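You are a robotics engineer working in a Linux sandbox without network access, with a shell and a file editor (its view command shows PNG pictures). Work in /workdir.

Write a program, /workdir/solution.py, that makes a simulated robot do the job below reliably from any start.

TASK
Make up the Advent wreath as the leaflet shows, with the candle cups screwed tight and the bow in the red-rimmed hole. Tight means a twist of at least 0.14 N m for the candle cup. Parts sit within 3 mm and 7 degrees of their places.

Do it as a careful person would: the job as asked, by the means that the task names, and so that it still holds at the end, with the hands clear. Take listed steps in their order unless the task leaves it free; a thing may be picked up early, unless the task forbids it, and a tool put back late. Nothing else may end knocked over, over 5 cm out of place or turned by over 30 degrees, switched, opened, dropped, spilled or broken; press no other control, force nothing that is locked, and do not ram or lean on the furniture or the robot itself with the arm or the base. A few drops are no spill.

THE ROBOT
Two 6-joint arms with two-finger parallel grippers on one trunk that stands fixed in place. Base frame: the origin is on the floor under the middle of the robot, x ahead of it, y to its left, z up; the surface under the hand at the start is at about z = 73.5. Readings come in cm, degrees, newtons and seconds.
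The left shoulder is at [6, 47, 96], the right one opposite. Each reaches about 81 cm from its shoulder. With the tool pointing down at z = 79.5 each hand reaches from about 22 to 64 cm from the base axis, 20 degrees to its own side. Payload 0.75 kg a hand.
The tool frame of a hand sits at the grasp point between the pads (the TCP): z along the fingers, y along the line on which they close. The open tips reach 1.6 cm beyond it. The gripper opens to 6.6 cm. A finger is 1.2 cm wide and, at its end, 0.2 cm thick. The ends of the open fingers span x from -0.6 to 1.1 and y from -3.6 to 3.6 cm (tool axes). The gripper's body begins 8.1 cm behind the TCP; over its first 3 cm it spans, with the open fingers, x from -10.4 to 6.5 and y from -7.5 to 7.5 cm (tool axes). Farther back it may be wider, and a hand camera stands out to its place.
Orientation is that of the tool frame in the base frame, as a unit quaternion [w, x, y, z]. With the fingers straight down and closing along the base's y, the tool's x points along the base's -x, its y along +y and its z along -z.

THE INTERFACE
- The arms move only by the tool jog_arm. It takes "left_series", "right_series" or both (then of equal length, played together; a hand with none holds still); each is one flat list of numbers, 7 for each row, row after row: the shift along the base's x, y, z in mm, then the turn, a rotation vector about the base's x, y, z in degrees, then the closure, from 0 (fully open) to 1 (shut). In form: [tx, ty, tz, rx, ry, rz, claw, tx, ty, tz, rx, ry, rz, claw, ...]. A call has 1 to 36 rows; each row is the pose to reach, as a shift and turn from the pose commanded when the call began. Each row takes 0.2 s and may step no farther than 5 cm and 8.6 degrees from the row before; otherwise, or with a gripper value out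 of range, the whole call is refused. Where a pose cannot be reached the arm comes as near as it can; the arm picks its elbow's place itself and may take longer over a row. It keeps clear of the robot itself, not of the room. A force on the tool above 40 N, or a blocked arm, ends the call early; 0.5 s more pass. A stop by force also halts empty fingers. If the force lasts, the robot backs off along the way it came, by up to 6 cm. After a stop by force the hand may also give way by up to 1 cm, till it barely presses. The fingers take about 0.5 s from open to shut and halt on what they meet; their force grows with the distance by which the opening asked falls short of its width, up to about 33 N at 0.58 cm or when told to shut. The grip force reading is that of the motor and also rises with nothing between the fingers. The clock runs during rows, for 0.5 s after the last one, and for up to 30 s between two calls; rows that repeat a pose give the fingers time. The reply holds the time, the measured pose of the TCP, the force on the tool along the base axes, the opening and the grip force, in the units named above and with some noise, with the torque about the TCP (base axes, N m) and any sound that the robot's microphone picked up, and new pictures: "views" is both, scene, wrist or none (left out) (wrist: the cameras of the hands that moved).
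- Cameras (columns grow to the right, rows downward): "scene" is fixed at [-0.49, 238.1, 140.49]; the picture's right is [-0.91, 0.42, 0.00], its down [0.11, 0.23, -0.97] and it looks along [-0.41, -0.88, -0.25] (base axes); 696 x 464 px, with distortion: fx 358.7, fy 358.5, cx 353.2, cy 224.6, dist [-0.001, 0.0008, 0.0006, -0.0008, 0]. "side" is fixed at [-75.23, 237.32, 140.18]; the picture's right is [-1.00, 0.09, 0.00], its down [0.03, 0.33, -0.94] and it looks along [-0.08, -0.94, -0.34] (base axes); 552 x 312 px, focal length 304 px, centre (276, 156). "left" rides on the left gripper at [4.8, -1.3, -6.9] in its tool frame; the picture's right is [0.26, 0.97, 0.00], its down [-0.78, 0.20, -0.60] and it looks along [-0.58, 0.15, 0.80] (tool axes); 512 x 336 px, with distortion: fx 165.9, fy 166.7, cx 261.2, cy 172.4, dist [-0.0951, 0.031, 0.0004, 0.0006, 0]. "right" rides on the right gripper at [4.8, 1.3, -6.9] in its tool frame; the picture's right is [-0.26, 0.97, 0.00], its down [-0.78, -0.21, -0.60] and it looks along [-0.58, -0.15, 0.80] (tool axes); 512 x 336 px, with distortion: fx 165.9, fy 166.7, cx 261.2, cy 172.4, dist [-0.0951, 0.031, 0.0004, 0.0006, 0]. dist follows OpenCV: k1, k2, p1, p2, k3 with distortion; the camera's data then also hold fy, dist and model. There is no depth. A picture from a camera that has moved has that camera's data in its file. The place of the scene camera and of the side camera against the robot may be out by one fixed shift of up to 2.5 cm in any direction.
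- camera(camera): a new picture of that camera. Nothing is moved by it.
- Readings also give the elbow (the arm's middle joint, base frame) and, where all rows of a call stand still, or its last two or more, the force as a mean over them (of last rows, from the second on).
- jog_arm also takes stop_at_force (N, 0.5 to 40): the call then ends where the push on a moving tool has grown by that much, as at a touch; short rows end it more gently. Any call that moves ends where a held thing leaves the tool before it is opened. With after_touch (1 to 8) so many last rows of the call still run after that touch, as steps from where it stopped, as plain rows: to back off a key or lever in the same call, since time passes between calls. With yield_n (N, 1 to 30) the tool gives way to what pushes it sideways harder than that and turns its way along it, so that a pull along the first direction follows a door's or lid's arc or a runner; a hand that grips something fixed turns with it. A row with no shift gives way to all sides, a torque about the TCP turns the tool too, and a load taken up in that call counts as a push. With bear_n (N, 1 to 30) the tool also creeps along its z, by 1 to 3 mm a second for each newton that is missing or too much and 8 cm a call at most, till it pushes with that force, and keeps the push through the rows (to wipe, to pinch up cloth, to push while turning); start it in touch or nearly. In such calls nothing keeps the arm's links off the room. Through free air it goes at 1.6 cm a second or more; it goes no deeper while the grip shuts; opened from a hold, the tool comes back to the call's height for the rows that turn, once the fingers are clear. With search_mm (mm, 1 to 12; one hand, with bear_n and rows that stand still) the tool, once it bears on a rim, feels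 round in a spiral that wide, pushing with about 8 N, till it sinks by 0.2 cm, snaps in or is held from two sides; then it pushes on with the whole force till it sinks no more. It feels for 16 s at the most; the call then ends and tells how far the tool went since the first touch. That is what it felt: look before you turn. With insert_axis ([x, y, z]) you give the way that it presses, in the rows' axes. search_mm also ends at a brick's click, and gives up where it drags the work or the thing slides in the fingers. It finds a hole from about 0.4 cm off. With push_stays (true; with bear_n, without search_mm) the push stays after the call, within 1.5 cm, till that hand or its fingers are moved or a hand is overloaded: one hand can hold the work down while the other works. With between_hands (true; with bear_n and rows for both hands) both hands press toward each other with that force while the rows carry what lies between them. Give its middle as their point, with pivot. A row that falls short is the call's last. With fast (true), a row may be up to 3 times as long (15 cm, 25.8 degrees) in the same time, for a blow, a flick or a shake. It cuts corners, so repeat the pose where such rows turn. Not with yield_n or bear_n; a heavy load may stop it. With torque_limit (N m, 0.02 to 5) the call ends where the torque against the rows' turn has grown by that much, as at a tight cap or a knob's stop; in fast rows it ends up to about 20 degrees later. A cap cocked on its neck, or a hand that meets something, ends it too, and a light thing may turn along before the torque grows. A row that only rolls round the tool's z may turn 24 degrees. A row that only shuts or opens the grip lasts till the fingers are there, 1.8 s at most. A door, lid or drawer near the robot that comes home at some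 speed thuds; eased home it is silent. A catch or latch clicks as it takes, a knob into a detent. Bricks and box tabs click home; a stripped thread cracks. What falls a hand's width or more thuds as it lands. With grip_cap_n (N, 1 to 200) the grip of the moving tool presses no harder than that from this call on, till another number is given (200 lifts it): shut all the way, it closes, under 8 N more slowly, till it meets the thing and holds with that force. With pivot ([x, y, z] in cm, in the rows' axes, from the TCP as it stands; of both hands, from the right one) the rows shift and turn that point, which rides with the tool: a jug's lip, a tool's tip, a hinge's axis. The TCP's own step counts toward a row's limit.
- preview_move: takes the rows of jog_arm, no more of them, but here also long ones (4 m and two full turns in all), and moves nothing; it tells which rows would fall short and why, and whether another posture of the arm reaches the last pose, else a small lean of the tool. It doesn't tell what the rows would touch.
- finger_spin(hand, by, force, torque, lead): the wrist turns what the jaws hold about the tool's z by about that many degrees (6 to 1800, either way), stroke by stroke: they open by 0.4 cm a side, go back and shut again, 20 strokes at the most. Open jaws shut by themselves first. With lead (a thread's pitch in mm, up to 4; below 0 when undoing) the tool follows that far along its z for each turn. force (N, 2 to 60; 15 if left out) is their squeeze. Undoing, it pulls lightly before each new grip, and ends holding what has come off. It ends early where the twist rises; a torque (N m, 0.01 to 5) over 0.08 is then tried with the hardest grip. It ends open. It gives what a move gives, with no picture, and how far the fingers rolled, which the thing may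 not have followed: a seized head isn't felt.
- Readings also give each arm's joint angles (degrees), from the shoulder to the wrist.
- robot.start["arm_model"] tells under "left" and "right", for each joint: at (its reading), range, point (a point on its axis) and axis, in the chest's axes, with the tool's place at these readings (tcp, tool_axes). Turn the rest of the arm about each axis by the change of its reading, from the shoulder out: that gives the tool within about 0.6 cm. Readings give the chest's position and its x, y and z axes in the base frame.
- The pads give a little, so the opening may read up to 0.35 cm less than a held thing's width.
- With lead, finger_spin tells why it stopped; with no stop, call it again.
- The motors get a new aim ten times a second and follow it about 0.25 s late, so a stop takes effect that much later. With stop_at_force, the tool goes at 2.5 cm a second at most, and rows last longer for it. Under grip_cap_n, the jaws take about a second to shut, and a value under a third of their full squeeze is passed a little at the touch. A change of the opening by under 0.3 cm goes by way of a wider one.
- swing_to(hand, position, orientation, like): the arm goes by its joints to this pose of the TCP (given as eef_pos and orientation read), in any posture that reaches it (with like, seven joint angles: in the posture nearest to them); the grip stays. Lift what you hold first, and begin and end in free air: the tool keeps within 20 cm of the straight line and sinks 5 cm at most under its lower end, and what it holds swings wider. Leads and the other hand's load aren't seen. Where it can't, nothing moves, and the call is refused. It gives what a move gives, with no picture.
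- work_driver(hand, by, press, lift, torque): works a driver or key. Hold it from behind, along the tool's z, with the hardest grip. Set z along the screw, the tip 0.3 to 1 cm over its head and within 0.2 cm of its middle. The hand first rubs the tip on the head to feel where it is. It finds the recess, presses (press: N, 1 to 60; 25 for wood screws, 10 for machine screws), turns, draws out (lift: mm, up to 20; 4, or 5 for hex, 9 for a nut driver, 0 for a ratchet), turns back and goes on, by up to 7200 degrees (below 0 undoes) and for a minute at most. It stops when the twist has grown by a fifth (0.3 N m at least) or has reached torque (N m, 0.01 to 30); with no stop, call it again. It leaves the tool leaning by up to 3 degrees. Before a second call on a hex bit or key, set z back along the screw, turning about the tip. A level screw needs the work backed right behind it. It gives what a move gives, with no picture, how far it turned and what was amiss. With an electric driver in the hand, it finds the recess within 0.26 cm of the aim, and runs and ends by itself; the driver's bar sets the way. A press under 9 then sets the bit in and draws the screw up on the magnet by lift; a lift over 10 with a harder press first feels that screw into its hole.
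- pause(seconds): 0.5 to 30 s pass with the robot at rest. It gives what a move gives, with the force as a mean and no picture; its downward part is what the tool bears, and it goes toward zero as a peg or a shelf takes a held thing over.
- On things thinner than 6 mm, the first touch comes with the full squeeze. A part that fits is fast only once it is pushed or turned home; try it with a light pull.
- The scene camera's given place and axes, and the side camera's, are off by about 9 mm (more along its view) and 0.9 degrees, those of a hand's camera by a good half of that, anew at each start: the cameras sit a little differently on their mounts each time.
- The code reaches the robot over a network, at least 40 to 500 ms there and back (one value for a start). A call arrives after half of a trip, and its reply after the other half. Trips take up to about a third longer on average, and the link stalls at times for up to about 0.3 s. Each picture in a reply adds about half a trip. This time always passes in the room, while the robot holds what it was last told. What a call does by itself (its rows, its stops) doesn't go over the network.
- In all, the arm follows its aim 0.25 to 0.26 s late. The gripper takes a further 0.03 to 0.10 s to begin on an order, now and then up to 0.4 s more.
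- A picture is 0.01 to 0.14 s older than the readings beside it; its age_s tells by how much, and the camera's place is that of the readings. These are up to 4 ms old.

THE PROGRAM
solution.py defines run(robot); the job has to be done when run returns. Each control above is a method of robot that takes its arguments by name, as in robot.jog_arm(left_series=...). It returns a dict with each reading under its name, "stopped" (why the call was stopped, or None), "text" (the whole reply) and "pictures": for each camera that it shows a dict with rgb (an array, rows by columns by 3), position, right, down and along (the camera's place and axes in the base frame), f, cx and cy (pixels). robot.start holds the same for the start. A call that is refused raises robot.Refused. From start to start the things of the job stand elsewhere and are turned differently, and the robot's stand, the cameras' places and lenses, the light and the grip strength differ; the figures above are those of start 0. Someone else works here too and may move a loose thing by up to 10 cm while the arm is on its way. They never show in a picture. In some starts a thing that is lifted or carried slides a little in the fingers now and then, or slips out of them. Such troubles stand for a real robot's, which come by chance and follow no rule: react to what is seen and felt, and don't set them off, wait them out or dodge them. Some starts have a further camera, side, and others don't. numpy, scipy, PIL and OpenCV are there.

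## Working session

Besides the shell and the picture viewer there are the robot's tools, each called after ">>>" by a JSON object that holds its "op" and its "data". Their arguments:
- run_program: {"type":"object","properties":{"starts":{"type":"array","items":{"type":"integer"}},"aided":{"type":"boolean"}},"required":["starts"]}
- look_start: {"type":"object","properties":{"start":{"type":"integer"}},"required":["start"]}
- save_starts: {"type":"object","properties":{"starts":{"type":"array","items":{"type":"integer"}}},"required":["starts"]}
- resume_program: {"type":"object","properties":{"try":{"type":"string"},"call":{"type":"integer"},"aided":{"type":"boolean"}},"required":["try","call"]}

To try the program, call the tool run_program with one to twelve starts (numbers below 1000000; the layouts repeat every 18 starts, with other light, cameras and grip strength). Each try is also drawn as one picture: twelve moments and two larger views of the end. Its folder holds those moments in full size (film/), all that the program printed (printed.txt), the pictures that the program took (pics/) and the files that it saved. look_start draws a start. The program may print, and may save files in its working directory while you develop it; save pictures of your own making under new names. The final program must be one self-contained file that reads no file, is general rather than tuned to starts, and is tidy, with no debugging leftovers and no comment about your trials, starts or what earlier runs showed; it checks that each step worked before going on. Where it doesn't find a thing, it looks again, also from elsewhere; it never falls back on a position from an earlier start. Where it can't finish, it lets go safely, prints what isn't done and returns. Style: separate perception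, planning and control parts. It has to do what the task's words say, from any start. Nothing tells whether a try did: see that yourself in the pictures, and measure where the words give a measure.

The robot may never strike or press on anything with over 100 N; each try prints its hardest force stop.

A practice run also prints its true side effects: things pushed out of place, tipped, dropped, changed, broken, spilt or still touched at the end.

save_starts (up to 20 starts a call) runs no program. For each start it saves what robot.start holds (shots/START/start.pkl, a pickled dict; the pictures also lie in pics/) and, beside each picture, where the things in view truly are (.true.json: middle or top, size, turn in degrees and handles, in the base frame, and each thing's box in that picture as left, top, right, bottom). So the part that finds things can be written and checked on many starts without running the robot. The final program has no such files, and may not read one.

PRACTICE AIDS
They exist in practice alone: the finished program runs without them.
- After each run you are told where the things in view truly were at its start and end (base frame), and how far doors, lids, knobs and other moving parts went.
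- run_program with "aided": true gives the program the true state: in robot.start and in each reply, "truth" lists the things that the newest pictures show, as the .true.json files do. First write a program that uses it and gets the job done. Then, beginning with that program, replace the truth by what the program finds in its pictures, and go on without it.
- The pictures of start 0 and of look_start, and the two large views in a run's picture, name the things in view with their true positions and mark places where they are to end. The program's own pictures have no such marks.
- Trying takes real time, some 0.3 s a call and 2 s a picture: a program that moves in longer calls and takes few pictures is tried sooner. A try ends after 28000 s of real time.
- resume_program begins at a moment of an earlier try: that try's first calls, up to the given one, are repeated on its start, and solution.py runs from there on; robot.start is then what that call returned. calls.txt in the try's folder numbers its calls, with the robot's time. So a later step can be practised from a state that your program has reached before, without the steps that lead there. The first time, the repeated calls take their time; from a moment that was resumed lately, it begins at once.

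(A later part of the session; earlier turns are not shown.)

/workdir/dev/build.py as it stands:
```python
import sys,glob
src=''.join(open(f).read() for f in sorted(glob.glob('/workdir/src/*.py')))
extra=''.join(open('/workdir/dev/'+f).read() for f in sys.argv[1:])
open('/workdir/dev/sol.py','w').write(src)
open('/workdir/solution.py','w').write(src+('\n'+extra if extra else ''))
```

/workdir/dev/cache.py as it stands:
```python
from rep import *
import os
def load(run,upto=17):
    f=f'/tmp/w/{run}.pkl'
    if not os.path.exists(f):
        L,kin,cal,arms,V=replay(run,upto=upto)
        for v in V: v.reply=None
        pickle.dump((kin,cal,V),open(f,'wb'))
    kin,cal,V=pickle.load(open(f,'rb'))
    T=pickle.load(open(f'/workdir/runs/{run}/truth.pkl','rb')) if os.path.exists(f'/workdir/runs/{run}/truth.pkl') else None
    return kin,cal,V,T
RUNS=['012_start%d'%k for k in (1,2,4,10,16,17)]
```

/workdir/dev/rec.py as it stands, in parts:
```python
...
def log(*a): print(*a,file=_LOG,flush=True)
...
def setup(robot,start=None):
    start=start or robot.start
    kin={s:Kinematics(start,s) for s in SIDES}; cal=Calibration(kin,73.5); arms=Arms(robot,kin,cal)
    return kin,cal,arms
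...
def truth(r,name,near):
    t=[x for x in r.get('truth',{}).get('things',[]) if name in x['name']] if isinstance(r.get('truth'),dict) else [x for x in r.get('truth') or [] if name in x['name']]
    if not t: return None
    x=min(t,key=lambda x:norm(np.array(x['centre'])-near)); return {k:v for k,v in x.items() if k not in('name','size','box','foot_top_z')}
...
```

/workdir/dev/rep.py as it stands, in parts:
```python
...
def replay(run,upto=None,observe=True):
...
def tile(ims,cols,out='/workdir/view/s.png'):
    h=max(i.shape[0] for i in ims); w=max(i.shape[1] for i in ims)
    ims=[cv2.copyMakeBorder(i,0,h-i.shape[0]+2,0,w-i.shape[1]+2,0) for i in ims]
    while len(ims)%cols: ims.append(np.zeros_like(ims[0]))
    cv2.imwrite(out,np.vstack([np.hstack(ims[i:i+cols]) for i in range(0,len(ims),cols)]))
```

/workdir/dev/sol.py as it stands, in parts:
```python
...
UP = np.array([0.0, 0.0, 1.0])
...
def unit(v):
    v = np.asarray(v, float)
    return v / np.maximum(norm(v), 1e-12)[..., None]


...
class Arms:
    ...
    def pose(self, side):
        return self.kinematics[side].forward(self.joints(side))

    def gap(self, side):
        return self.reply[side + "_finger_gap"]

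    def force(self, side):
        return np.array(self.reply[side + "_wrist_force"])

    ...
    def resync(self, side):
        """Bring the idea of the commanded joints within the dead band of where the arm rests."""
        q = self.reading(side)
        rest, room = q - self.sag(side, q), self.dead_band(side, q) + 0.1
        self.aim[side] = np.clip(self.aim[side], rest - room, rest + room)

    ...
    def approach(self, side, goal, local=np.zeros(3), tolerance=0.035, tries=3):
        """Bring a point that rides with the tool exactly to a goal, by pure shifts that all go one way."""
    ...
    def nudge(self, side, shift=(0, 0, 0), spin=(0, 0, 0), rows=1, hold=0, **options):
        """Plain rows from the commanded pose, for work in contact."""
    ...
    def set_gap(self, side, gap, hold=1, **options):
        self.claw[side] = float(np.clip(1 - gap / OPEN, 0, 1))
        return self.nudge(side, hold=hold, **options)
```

```bash
cd /workdir; cat runs/017_start15/dev.log | cut -c1-110
```

```text
mode 0 [ 30.03  36.27  78.98  38.52  64.4  -97.  ]
[ 0.4  -0.11  0.1 ] [-0.01  0.03 -0.08 -0.01 -0.    0.1 ] [-9.0, -5.5, 0.7]
[ 0.63  0.1  -0.3 ] [ 0.01  0.13 -0.18 -0.    0.01  0.  ] [-10.1, -5.3, 0.6]
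[ 0.17 -0.1   0.1 ] [-0.01 -0.   -0.02  0.   -0.01  0.  ] [-8.4, -5.4, 0.8]
[-0.22  0.01  0.1 ] [ 0.    0.05 -0.12 -0.09  0.2   0.  ] [-9.5, -5.0, 1.1]
[1.08 0.07 0.3 ] [-0.    0.13 -0.3  -0.    0.09  0.1 ] [-10.1, -6.1, 0.5]
[-0.01 -0.22 -1.  ] [-0.02  0.14 -0.06 -0.02  0.02  0.  ] [-9.0, -5.5, 1.5]
[ 0.22 -0.01  0.  ] [-0.    0.03 -0.04  0.01 -0.    0.1 ] [-8.4, -5.1, 0.6]
[ 0.89 -0.05 -0.9 ] [-0.    0.24 -0.26 -0.01  0.01  0.  ] [-9.2, -5.4, 0.7]
[ 1.25 -0.03  1.3 ] [ 0.    0.08 -0.42 -0.09  0.2   0.1 ] [-10.2, -5.0, 1.1]
[ 0.17 -0.1   0.  ] [-0.01  0.01 -0.01  0.   -0.01  0.  ] [-9.4, -5.3, 0.2]
[ 0.09 -0.05  0.1 ] [-0.01 -0.01 -0.01  0.   -0.    0.  ] [-9.0, -3.7, 0.3]
[ 0.41  0.11 -0.7 ] [ 0.   0.2 -0.2  0.   0.1  0.1] [-9.0, -5.8, 0.7]
[ 1.33 -0.3   0.8 ] [-0.01  0.11 -0.38 -0.11  0.11  0.2 ] [-10.0, -6.1, 0.4]
[0.14 0.04 0.  ] [ 0.    0.01 -0.01  0.   -0.01  0.  ] [-9.3, -5.5, 0.4]
[ 0.31 -0.06  0.1 ] [-0.01  0.09 -0.18 -0.01  0.12  0.  ] [-9.2, -4.5, 0.3]
[-0.05 -0.09 -0.9 ] [-0.01  0.13 -0.06 -0.01  0.02  0.  ] [-9.9, -5.1, 0.2]
[1.85 0.21 0.2 ] [ 0.03  0.24 -0.48 -0.07  0.07  0.1 ] [-9.4, -5.4, -0.2]
[ 1.24 -0.25  0.2 ] [-0.04  0.23 -0.46 -0.02  0.21  0.1 ] [-9.6, -6.0, 1.0]
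[ 0.22 -0.01  0.1 ] [ 0.02 -0.01 -0.03 -0.09 -0.02  0.  ] [-9.1, -5.5, 1.4]
[ 0.09 -0.05  0.  ] [-0.02  0.03 -0.05  0.01  0.03  0.  ] [-8.5, -4.2, 0.9]
mode 1 [ 30.09  35.4   78.79  38.9   64.29 -97.2 ]
[ 0.22 -0.01 -0.5 ] [ 0.01  0.06 -0.01  0.01 -0.09  0.3 ] [-2.8, -1.9, 1.0]
[0.24 0.21 0.1 ] [ 0.02  0.   -0.03  0.01 -0.02 -0.3 ] [-6.8, -4.0, 0.1]
[ 0.93 -0.19  0.1 ] [-0.01  0.2  -0.39 -0.11  0.21  0.3 ] [-9.7, -5.6, 0.7]
[0.11 0.4  0.4 ] [ 0.02  0.08 -0.2   0.01  0.21 -0.2 ] [-8.5, -5.5, 0.0]
[ 1.1  -0.29 -0.8 ] [ 0.01  0.19 -0.24 -0.12 -0.09  0.4 ] [-3.5, -1.8, 1.0]
[-0.16  0.32  0.3 ] [-0.   -0.   -0.01  0.1   0.09 -0.3 ] [-9.0, -5.6, -0.3]
[ 0.35 -0.2  -0.1 ] [ 0.01 -0.   -0.01 -0.09 -0.11  0.3 ] [-4.8, -3.7, 0.8]
[-0.02  0.36  0.7 ] [-0.    0.02 -0.1   0.1   0.14 -0.2 ] [-8.9, -5.3, 0.4]
[ 1.95 -0.42 -0.9 ] [-0.01  0.28 -0.38 -0.11 -0.13  0.5 ] [-0.7, -1.5, 1.2]
[-1.04  0.6   0.5 ] [ 0.03 -0.04 -0.01  0.01  0.31 -0.5 ] [-7.9, -5.1, -0.2]
[ 0.17 -0.1  -0.1 ] [ 0.01  0.04 -0.06 -0.04  0.    0.3 ] [-7.5, -4.2, 1.7]
[ 0.52 -0.3  -0.8 ] [ 0.    0.09 -0.04 -0.09 -0.13 -0.1 ] [-6.0, -4.1, 0.7]
[ 0.08  0.53 -0.6 ] [ 0.02  0.16 -0.12  0.11  0.1   0.1 ] [-8.3, -5.5, 0.7]
[ 1.31 -0.52  1.  ] [-0.01  0.08 -0.4  -0.2   0.11  0.3 ] [-6.5, -4.8, 0.9]
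[-0.02  0.36  0.5 ] [-0.02  0.04 -0.13  0.1   0.26 -0.1 ] [-8.8, -5.8, 0.4]
[ 0.79 -0.22 -0.1 ] [ 0.03  0.01 -0.04 -0.11 -0.26 -0.1 ] [-7.1, -4.0, 1.1]
[ 0.03  0.45 -0.5 ] [ 0.    0.19 -0.19  0.1   0.21  0.  ] [-4.7, -3.5, 1.0]
[0.74 0.5  0.1 ] [ 0.01  0.08 -0.09  0.2  -0.09  0.1 ] [2.7, 1.5, 1.6]
[ 0.95 -0.55 -0.3 ] [-0.03  0.26 -0.45 -0.19  0.27 -0.1 ] [-8.9, -6.5, 0.4]
[-0.11 -0.4  -0.2 ] [ 0.    0.03 -0.09 -0.2   0.1   0.6 ] [-6.7, -4.0, 0.0]
mode 2 [ 30.16  35.36  78.79  39.19  64.31 -97.5 ]
[ 0.31 -0.06  0.1 ] [-0.    0.03 -0.08 -0.01  0.    0.  ] [-7.2, -5.2, -0.1]
[ 0.4  -0.11  0.  ] [-0.03  0.04 -0.08  0.01  0.    0.  ] [-7.3, -4.0, -0.2]
[0.58 0.01 0.  ] [ 0.01  0.11 -0.22 -0.09  0.09  0.1 ] [-9.1, -5.5, 0.4]
[ 0.76 -0.09  0.1 ] [-0.04  0.19 -0.35  0.    0.26  0.  ] [-8.5, -4.2, 0.2]
[ 0.26 -0.15  0.  ] [-0.01  0.03 -0.07 -0.01  0.01  0.  ] [-8.0, -3.6, 0.4]
[ 0.17 -0.1   0.3 ] [-0.01  0.01 -0.04  0.01  0.01  0.  ] [-8.0, -3.2, 0.9]
[ 0.12 -0.19  0.1 ] [-0.01  0.02 -0.06 -0.02  0.02  0.  ] [-8.3, -4.0, 0.2]
[ 0.  0. -1.] [-0.02  0.16 -0.09  0.01  0.09  0.1 ] [-8.8, -5.3, 0.3]
[ 1.69 -0.28  0.3 ] [-0.    0.18 -0.41 -0.1   0.    0.1 ] [-9.6, -6.0, 0.0]
[ 0.26 -0.15  0.1 ] [-0.01  0.02 -0.07 -0.01  0.01  0.  ] [-7.7, -4.7, 0.7]
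[ 0.36  0.02 -0.8 ] [-0.01  0.18 -0.15  0.01  0.07  0.  ] [-9.2, -4.9, 0.4]
[ 0.84 -0.14  0.  ] [-0.02  0.17 -0.3  -0.01  0.11  0.1 ] [-9.8, -5.4, 0.8]
[ 0.17 -0.1   0.  ] [-0.01  0.01 -0.01  0.   -0.01  0.  ] [-6.0, -3.6, 0.4]
[ 0.17 -0.1   0.  ] [-0.01  0.03 -0.06 -0.01  0.01  0.  ] [-5.3, -3.8, 0.4]
[0.14 0.04 0.3 ] [ 0.   -0.02 -0.02  0.01 -0.    0.  ] [-6.8, -3.8, 0.4]
[ 0.52 -0.3   0.8 ] [-0.02  0.07 -0.29 -0.11  0.22  0.1 ] [-9.2, -4.5, -0.1]
[ 0.31 -0.06  0.  ] [-0.    0.04 -0.08 -0.01  0.    0.1 ] [-8.0, -4.5, 0.6]
[ 0.17 -0.1   0.1 ] [-0.01  0.02 -0.04  0.01  0.    0.  ] [-7.5, -3.4, 1.2]
[ 2.2   0.01 -0.7 ] [-0.01  0.45 -0.7  -0.08  0.19  0.2 ] [-6.4, -4.3, 1.9]
[ 0.09 -0.05  0.  ] [-0.    0.   -0.01  0.   -0.01  0.  ] [-7.2, -3.5, 1.1]
```

```bash
cd /workdir/dev; cat > /tmp/a.py <<'E'
import sys; sys.path.insert(0,'/workdir/dev')
from rep import *
L,kin,cal,arms,V=replay('016_start15',upto=17)
print([v.i for v in V])
ims=[]
for v in V:
    if v.i in (21,28,42,51,132,204):
        ims.append(cv2.resize(v.rgb[70:240,150:370,::-1],None,fx=2.4,fy=2.4,interpolation=cv2.INTER_CUBIC))
tile(ims,3)
E
python3 /tmp/a.py
```

```text
[0, 0, 2, 3, 4, 5, 6, 7, 8, 10, 11, 12, 13, 14, 15, 16, 19, 25, 27, 42, 51, 132, 204, 271, 343, 430, 517]
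```

View /workdir/view/s.png

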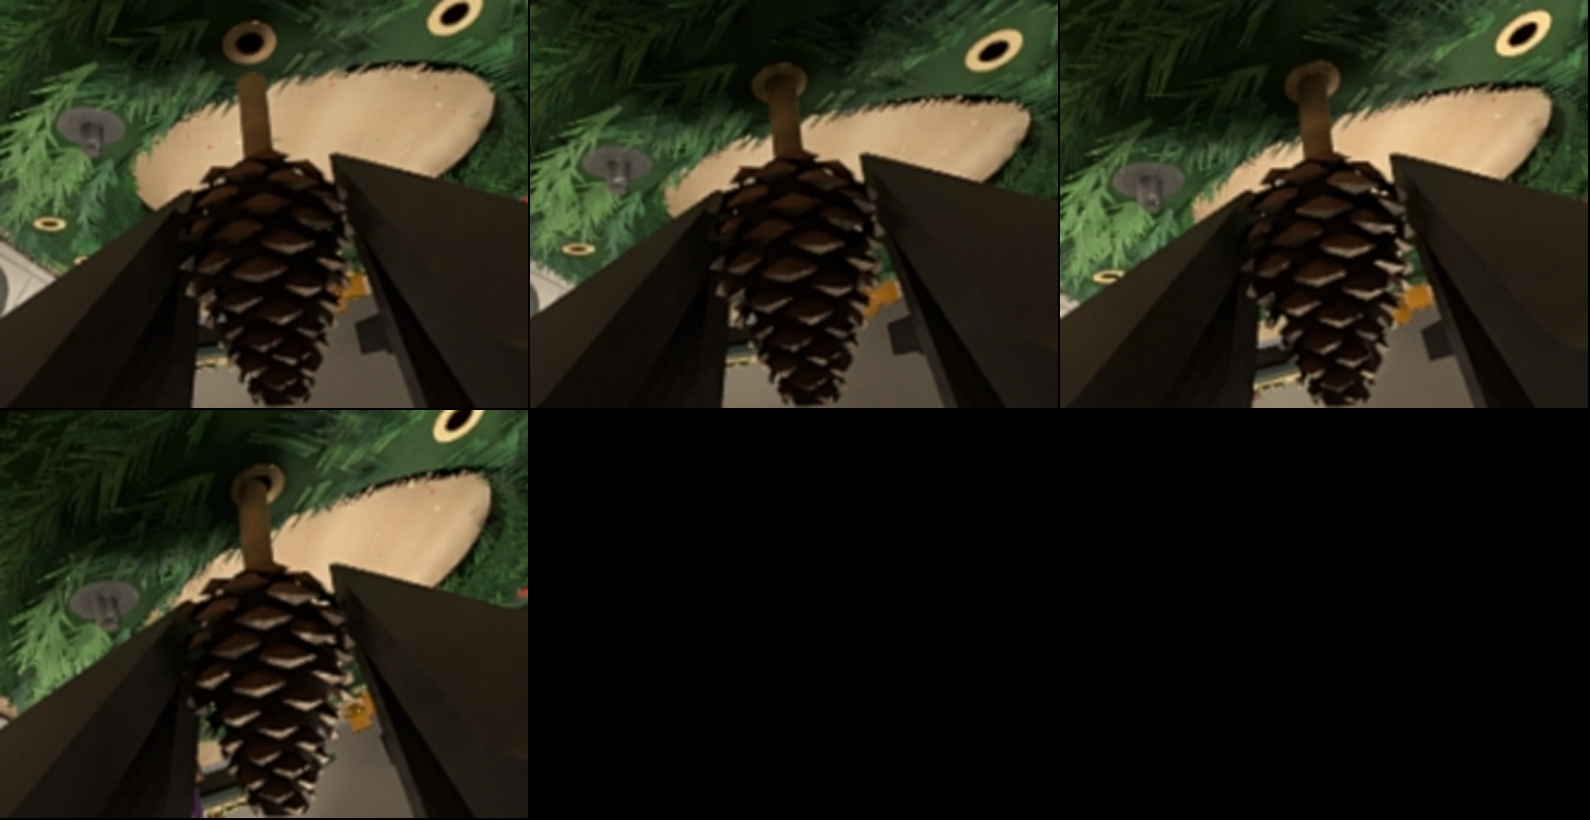

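```bash
cd /workdir/dev; sed -n 50,54p ../runs/016_start15/calls.txt | cut -c1-150; cat > e9.py <<'E'
def exp(robot):
    kin,cal,arms=setup(robot); s='right'; arms.claw[s]=1.0; p0=np.array(robot.start[s+'_eef_pos']); h=np.array([45.6,-11,80])
    def st(tag):
        t=truth(arms.reply,'cone',h); log(tag,10*(np.array(arms.reply[s+'_eef_pos'])-p0),arms.force(s),arms.gap(s),t,arms.reply['stopped'])
    for k in range(12):
        arms.nudge(s,[0,0,-0.3],rows=2,hold=1,views='wrist'); st(k)
    arms.set_gap(s,4.5,hold=2,views='wrist'); st('open')
    arms.nudge(s,[0,0,5],rows=5,hold=1,views='wrist'); st('up')
E
python3 build.py rec.py e9.py
```

```text
50 94.4 s jog_arm
51 95.5 s jog_arm
52 96.8 s jog_arm
53 98.2 s jog_arm
54 99.1 s jog_arm
```

>>> {"op": "resume_program", "data": {"try": "016_start15", "call": 51, "aided": true}}

```text
start 15: the program ran to its end; ended at 114 s after 14 calls; force stops 0; side effects: none; picture: runs/018_start15/film.png
truly, at the start (base frame, cm): pink candle middle [53.6, 26.2, 81.2], turned -90.0 degrees; purple candle middle [53.6, 37.4, 81.2], turned -90.0 degrees; purple candle middle [53.6, 31.8, 81.2], turned -90.0 degrees; purple candle middle [53.6, 20.6, 81.2], turned -90.0 degrees; pine cone pick middle [53.6, -19.9, 78.0], turned -90.0 degrees; pine cone pick middle [38.6, -31.9, 75.9], turned 128.0 degrees; pine cone pick middle [46.8, -54.5, 75.3], turned 98.0 degrees; pine cone pick middle [57.2, -46.3, 75.0], turned -156.0 degrees; red bauble pick middle [48.3, -40.6, 75.6], turned -122.0 degrees; red bauble pick middle [73.7, -34.1, 75.6], turned 0.0 degrees; gold bauble pick middle [27.4, -11.7, 75.6], turned -156.0 degrees; gold bauble pick middle [40.5, -55.8, 74.7], turned -96.0 degrees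; bow pick middle [33.9, -36.2, 77.0], turned -176.0 degrees; candle cup middle [29.8, 33.4, 76.0], turned -167.0 degrees; candle cup middle [35.2, 43.0, 76.0], turned 147.0 degrees; candle cup middle [31.1, 22.8, 76.0], turned 105.0 degrees
truly, at the end (base frame, cm): pink candle middle [53.6, 26.2, 81.2], turned -90.0 degrees; purple candle middle [53.6, 37.4, 81.2], turned -90.0 degrees; purple candle middle [53.6, 31.8, 81.2], turned -90.0 degrees; purple candle middle [53.6, 20.6, 81.2], turned -90.0 degrees; pine cone pick middle [45.6, -11.1, 78.4], turned -86.0 degrees; pine cone pick middle [38.6, -31.9, 75.9], turned 128.0 degrees; pine cone pick middle [46.8, -54.5, 75.3], turned 98.0 degrees; red bauble pick middle [48.3, -40.6, 75.6], turned -123.0 degrees; gold bauble pick middle [27.4, -11.7, 75.6], turned -156.0 degrees; gold bauble pick middle [40.5, -55.8, 74.7], turned -96.0 degrees; bow pick middle [33.9, -36.2, 77.0], turned -176.0 degrees; candle cup middle [29.8, 33.4, 76.0], turned -167.0 degrees; candle cup middle [35.2, 43.0, 76.0], turned 147.0 degrees; candle cup middle [31.1, 22.8, 76.0], turned 105.0 degrees; candle cup middle [41.0, 36.3, 76.0], turned 104.0 degrees; wreath project board middle [49.4, 0.0, 75.2], turned -90.0 degrees
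```

```bash
cd /workdir; cat runs/018_start15/dev.log | cut -c1-200
```

```text
0 [-0.4  0.8 -2.7] [1.8 0.9 2.7] 2.85 {'centre': [45.7, -11.0, 80.2], 'yaw': -86.0, 'tilt': 5} None
1 [-0.5  0.7 -7.5] [-1.8 -0.7  3.8] 2.85 {'centre': [45.7, -11.0, 79.7], 'yaw': -86.0, 'tilt': 5} None
2 [-0.7  0.8 -9.7] [1.4 0.9 3.3] 2.85 {'centre': [45.7, -11.0, 79.5], 'yaw': -86.0, 'tilt': 5} None
3 [ -0.6   0.7 -12.2] [-2.7 -1.3  5.7] 2.84 {'centre': [45.7, -11.0, 79.2], 'yaw': -86.0, 'tilt': 5} None
4 [ -0.7   0.5 -13.2] [-4.  -3.5  7.5] 2.84 {'centre': [45.7, -11.0, 79.1], 'yaw': -86.0, 'tilt': 5} None
5 [ -0.5   0.7 -14.6] [-5.  -4.5  9.5] 2.84 {'centre': [45.7, -11.0, 79.0], 'yaw': -86.0, 'tilt': 5} None
6 [ -0.2   0.6 -15.7] [-8.1 -7.4 14. ] 2.85 {'centre': [45.7, -11.0, 78.9], 'yaw': -86.0, 'tilt': 5} None
7 [ -0.7   0.5 -16.8] [-2.9 -4.4 14.6] 2.85 {'centre': [45.7, -11.0, 78.8], 'yaw': -86.0, 'tilt': 5} None
8 [ -0.4   0.7 -18. ] [-5.  -7.1 15.8] 2.84 {'centre': [45.7, -11.0, 78.7], 'yaw': -86.0, 'tilt': 5} None
9 [ -0.4   0.5 -19.1] [-8.9 -9.1 17.7] 2.84 {'centre': [45.7, -11.0, 78.6], 'yaw': -86.0, 'tilt': 5} None
10 [ -0.2   0.5 -19.3] [-11.8 -11.5  21.4] 2.84 {'centre': [45.7, -11.0, 78.6], 'yaw': -86.0, 'tilt': 5} None
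11 [ -0.2   0.5 -19.4] [-10.1 -10.8  24.4] 2.85 {'centre': [45.7, -11.0, 78.6], 'yaw': -86.0, 'tilt': 5} None
open [  0.4   0.2 -18.7] [-0.9 -0.1  0. ] 4.53 {'centre': [45.6, -11.1, 78.4], 'yaw': -86.0, 'tilt': 0} None
up [-3.2 -2.7 -2.9] [ 7.3  1.8 -5.6] 4.53 {'centre': [45.6, -11.1, 78.4], 'yaw': -86.0, 'tilt': 0} None
```

```bash
cd /workdir/dev; cat > e9.py <<'E'
def exp(robot):
    kin,cal,arms=setup(robot); s='right'; arms.claw[s]=1.0; h=np.array([45.6,-11,80])
    c=arms.pose(s)[0]+[-0.05,0.07,0.15]; R=arms.pose(s)[1]; y=unit(R[:,1]*[1,1,0]); x=np.cross(y,UP)
    def rel(): d=10*(arms.pose(s)[0]-c); return np.array([d@x,d@y,d[2]])
    for a,b in ((0,0),(0,1.5),(0,-1.5),(0,2.2),(0,-2.2),(0,3),(0,-3),(0,4),(0,-4),(1.2,0),(-1.2,0),(2,0),(-2,0),(2.6,0),(-2.6,0),(3.3,0),(-3.3,0)):
        arms.nudge(s,[0,0,2.8],rows=3,hold=0); arms.resync(s)
        arms.approach(s,c+(a*x+b*y)/10+[0,0,0.2],tolerance=0.04,tries=2); r0=rel()
        arms.nudge(s,[0,0,-0.5],rows=3,hold=1); r1=rel()
        arms.nudge(s,[0,0,-0.5],rows=3,hold=1,views='wrist'); t=truth(arms.reply,'cone',h)
        log(len(robot.log)-1,a,b,r0,r1,rel(),arms.force(s),t)
E
python3 build.py rec.py e9.py
```

```text
(no output)
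```

>>> {"op": "resume_program", "data": {"try": "016_start15", "call": 51, "aided": true}}

```text
start 15: the program ran to its end; ended at 296 s after 171 calls; force stops 0; side effects: adv cone0 is still touched; picture: runs/019_start15/film.png
truly, at the start (base frame, cm): pink candle middle [53.6, 26.2, 81.2], turned -90.0 degrees; purple candle middle [53.6, 37.4, 81.2], turned -90.0 degrees; purple candle middle [53.6, 31.8, 81.2], turned -90.0 degrees; purple candle middle [53.6, 20.6, 81.2], turned -90.0 degrees; pine cone pick middle [53.6, -19.9, 78.0], turned -90.0 degrees; pine cone pick middle [38.6, -31.9, 75.9], turned 128.0 degrees; pine cone pick middle [46.8, -54.5, 75.3], turned 98.0 degrees; pine cone pick middle [57.2, -46.3, 75.0], turned -156.0 degrees; red bauble pick middle [48.3, -40.6, 75.6], turned -122.0 degrees; red bauble pick middle [73.7, -34.1, 75.6], turned 0.0 degrees; gold bauble pick middle [27.4, -11.7, 75.6], turned -156.0 degrees; gold bauble pick middle [40.5, -55.8, 74.7], turned -96.0 degrees; bow pick middle [33.9, -36.2, 77.0], turned -176.0 degrees; candle cup middle [29.8, 33.4, 76.0], turned -167.0 degrees; candle cup middle [35.2, 43.0, 76.0], turned 147.0 degrees; candle cup middle [31.1, 22.8, 76.0], turned 105.0 degrees
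truly, at the end (base frame, cm): pink candle middle [53.6, 26.2, 81.2], turned -90.0 degrees; purple candle middle [53.6, 37.4, 81.2], turned -90.0 degrees; purple candle middle [53.6, 31.8, 81.2], turned -90.0 degrees; purple candle middle [53.6, 20.6, 81.2], turned -90.0 degrees; pine cone pick middle [45.8, -11.4, 80.3], turned -81.0 degrees; pine cone pick middle [38.6, -31.9, 75.9], turned 128.0 degrees; pine cone pick middle [46.8, -54.5, 75.3], turned 98.0 degrees; gold bauble pick middle [27.4, -11.7, 75.6], turned -156.0 degrees; gold bauble pick middle [40.5, -55.8, 74.7], turned -96.0 degrees; bow pick middle [33.9, -36.2, 77.0], turned -176.0 degrees; candle cup middle [29.8, 33.4, 76.0], turned -167.0 degrees; candle cup middle [35.2, 43.0, 76.0], turned 147.0 degrees; candle cup middle [31.1, 22.8, 76.0], turned 105.0 degrees; candle cup middle [41.0, 36.3, 76.0], turned 104.0 degrees; wreath project board middle [49.4, 0.0, 75.2], turned -90.0 degrees; fir ring middle [40.9, -0.2, 76.3], turned -91.0 degrees
```

```bash
cd /workdir; cat runs/019_start15/dev.log | cut -c1-200
```

```text
9 0 0 [0.15 0.41 1.52] [ 0.41 -0.04 -0.67] [ 0.81 -1.38 -2.34] [-0.1 -1.6  7.8] {'centre': [45.8, -10.9, 80.4], 'yaw': -85.0, 'tilt': 8}
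20 0 1.5 [-0.07  0.69  1.98] [ 0.32  0.25 -0.56] [ 0.92 -2.1  -2.45] [2.1 0.7 2.9] {'centre': [45.9, -10.9, 80.4], 'yaw': -85.0, 'tilt': 9}
29 0 -1.5 [-0.1  -1.19  1.6 ] [ 0.59 -2.2  -1.69] [ 1.06 -3.54 -5.46] [-1.  -1.9  3.1] {'centre': [46.0, -10.9, 80.1], 'yaw': -85.0, 'tilt': 11}
40 0 2.2 [0.39 1.56 2.25] [1.63 1.26 0.3 ] [ 1.77  0.55 -2.14] [ 0.3 -2.   5.3] {'centre': [45.6, -11.0, 80.4], 'yaw': -85.0, 'tilt': 12}
47 0 -2.2 [ 0.09 -1.84  1.78] [ 0.61 -2.42 -1.98] [ 1.42 -2.75 -2.27] [-4.9 -4.5  8.5] {'centre': [45.8, -10.9, 80.4], 'yaw': -84.0, 'tilt': 14}
58 0 3 [-0.27  2.84  2.76] [ 0.54  2.8  -1.43] [ 1.41  2.54 -1.82] [-8.2 -6.2  8.7] {'centre': [45.3, -11.1, 80.5], 'yaw': -84.0, 'tilt': 16}
70 0 -3 [ 0.51 -4.14  2.08] [ 0.49 -5.11 -0.88] [ 1.44 -5.29 -2.04] [-4.5 -3.1  7.8] {'centre': [46.1, -10.9, 80.5], 'yaw': -84.0, 'tilt': 17}
85 0 4 [0.21 2.29 2.87] [ 0.33  1.98 -0.07] [ 0.67  1.89 -2.18] [ 0.5 -1.2  5.1] {'centre': [45.4, -11.2, 80.5], 'yaw': -84.0, 'tilt': 18}
93 0 -4 [ 0.42 -3.94  1.45] [ 0.55 -4.33 -2.77] [ 1.15 -5.33 -3.28] [-1.8 -2.8  5.8] {'centre': [46.0, -10.9, 80.4], 'yaw': -84.0, 'tilt': 20}
106 1.2 0 [1.25 0.   2.3 ] [ 1.29 -0.42 -2.94] [ 1.6  -0.64 -2.97] [-1.7 -3.5  5.6] {'centre': [45.6, -11.0, 80.4], 'yaw': -83.0, 'tilt': 22}
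112 -1.2 0 [-1.17 -0.28  2.78] [-0.75 -2.13 -0.32] [-0.55 -1.64 -3.45] [-6.9 -4.8  4.8] {'centre': [45.7, -11.2, 80.4], 'yaw': -83.0, 'tilt': 23}
123 2 0 [2.16 0.07 1.29] [ 2.57 -0.9  -2.71] [ 3.11 -1.6  -3.55] [-1.3 -1.5  7.1] {'centre': [45.6, -10.9, 80.4], 'yaw': -83.0, 'tilt': 24}
132 -2 0 [-1.87 -1.54  2.1 ] [-1.55 -1.84 -1.3 ] [-1.55 -1.98 -6.58] [-6.3 -4.4  2.2] {'centre': [45.8, -11.3, 80.4], 'yaw': -82.0, 'tilt': 28}
139 2.6 0 [ 2.35 -0.06  2.99] [ 3.08 -0.15 -2.18] [ 3.23 -0.23 -7.73] [-5.  -4.1  2.5] {'centre': [45.5, -10.9, 80.2], 'yaw': -82.0, 'tilt': 29}
152 -2.6 0 [-2.51 -0.16  2.06] [-1.98 -0.47 -2.81] [-1.48 -1.61 -8.1 ] [-2.4 -2.4  2.7] {'centre': [45.8, -11.3, 80.3], 'yaw': -81.0, 'tilt': 31}
159 3.3 0 [3.15 0.36 2.42] [ 3.69 -0.18 -3.4 ] [ 4.09 -1.4  -7.08] [-2.3 -1.4  2.9] {'centre': [45.6, -10.8, 80.4], 'yaw': -81.0, 'tilt': 33}
171 -3.3 0 [-2.78 -0.24  2.11] [-2.37 -1.47 -2.97] [-2.35 -1.65 -7.68] [-0.6 -0.6  3.7] {'centre': [45.8, -11.4, 80.3], 'yaw': -81.0, 'tilt': 34}
```

```bash
cd /workdir
cd dev; cat > /tmp/a.py <<'E'
import sys; sys.path.insert(0,'/workdir/dev')
from cache import *
rows=[]
for run,i,box in (('012_start1',25,(130,10,440,190)),('012_start10',21,(100,0,410,180)),('012_start17',20,(100,0,410,180)),('012_start4',22,(60,0,370,180)),('012_start2',20,(100,0,410,180))):
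    kin,cal,V,T=load(run); v=[v for v in V if v.i==i][0]
    im=v.rgb[box[1]:box[3],box[0]:box[2]].astype(np.float32); l=np.log(cv2.GaussianBlur(im,(0,0),0.7)+4)
    u=l[...,0]-l[...,1]; h=2*l[...,1]-l[...,0]-l[...,2]
    g=np.log(im.mean(2)+8); gx=cv2.Sobel(g,cv2.CV_32F,1,0)/8; gy=cv2.Sobel(g,cv2.CV_32F,0,1)/8
    a,b,c=[cv2.GaussianBlur(x,(0,0),1.5) for x in (gx*gx,gx*gy,gy*gy)]
    lam=np.sqrt(np.maximum((a+c)/2-np.sqrt(((a-c)/2)**2+b*b),0))
    f=lambda x,lo,hi: cv2.applyColorMap(np.uint8(np.clip((x-lo)/(hi-lo),0,1)*255),cv2.COLORMAP_TURBO)
    rows+=[cv2.resize(x,None,fx=1.25,fy=1.25,interpolation=cv2.INTER_CUBIC) for x in (im[...,::-1].astype(np.uint8),f(u,-0.1,0.6),f(h,-0.25,0.45),f(lam,0,0.15))]
tile(rows,4)
E
python3 /tmp/a.py
```

```text
(no output)
```

View /workdir/view/s.png

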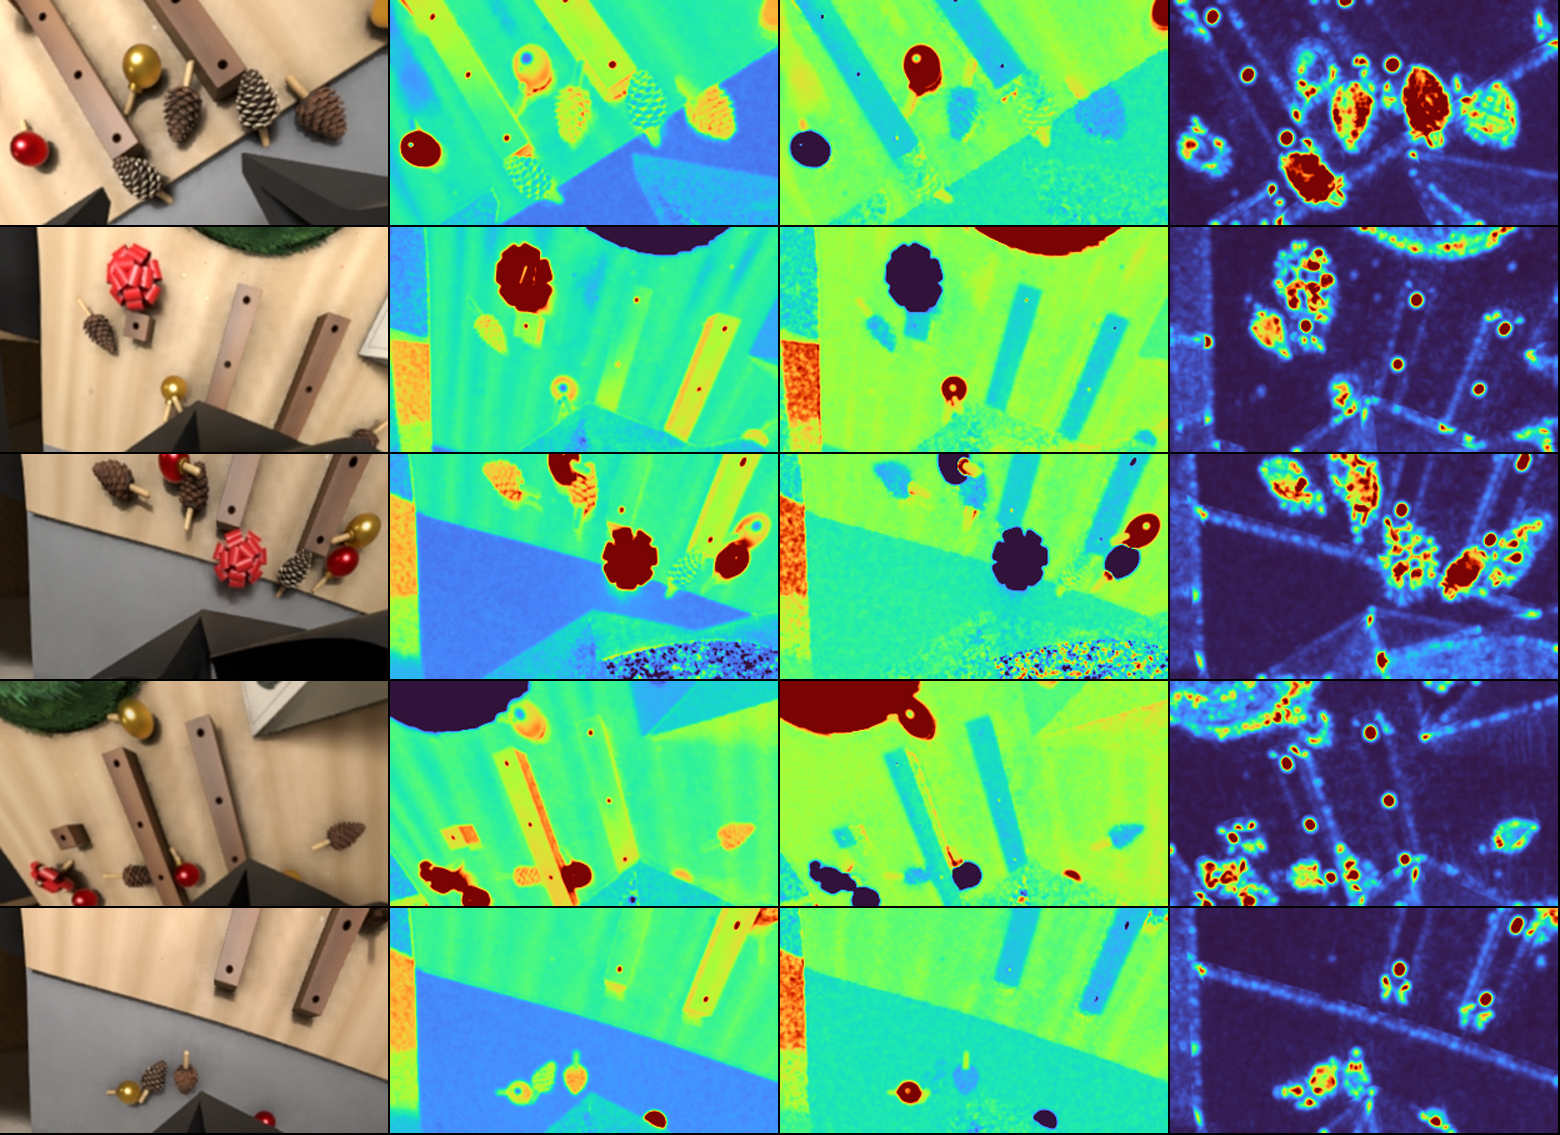

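```bash
cd /workdir/dev; cat > /tmp/a.py <<'E'
import sys; sys.path.insert(0,'/workdir/dev')
from cache import *
rows=[]
for run,i,box in (('012_start1',47,(40,30,410,250)),('012_start1',50,(130,0,400,160)),('012_start16',-9,(0,0,370,220)),('016_start15',42,(120,50,400,216)),('011_start0',31,(120,50,400,216))):
    kin,cal,V,T=load(run); v=[v for v in V if v.i==i][0] if i>0 else V[i]
    im=v.rgb[box[1]:box[3],box[0]:box[2]].astype(np.float32); l=np.log(cv2.GaussianBlur(im,(0,0),0.7)+4)
    u=l[...,0]-l[...,1]; h=2*l[...,1]-l[...,0]-l[...,2]
    f=lambda x,lo,hi: cv2.applyColorMap(np.uint8(np.clip((x-lo)/(hi-lo),0,1)*255),cv2.COLORMAP_TURBO)
    rows+=[cv2.resize(x,(440,260),interpolation=cv2.INTER_CUBIC) for x in (im[...,::-1].astype(np.uint8),f(u,-0.4,1.0),f(h,-1.0,1.0))]
tile(rows,3)
E
python3 /tmp/a.py
```

```text
(no output)
```

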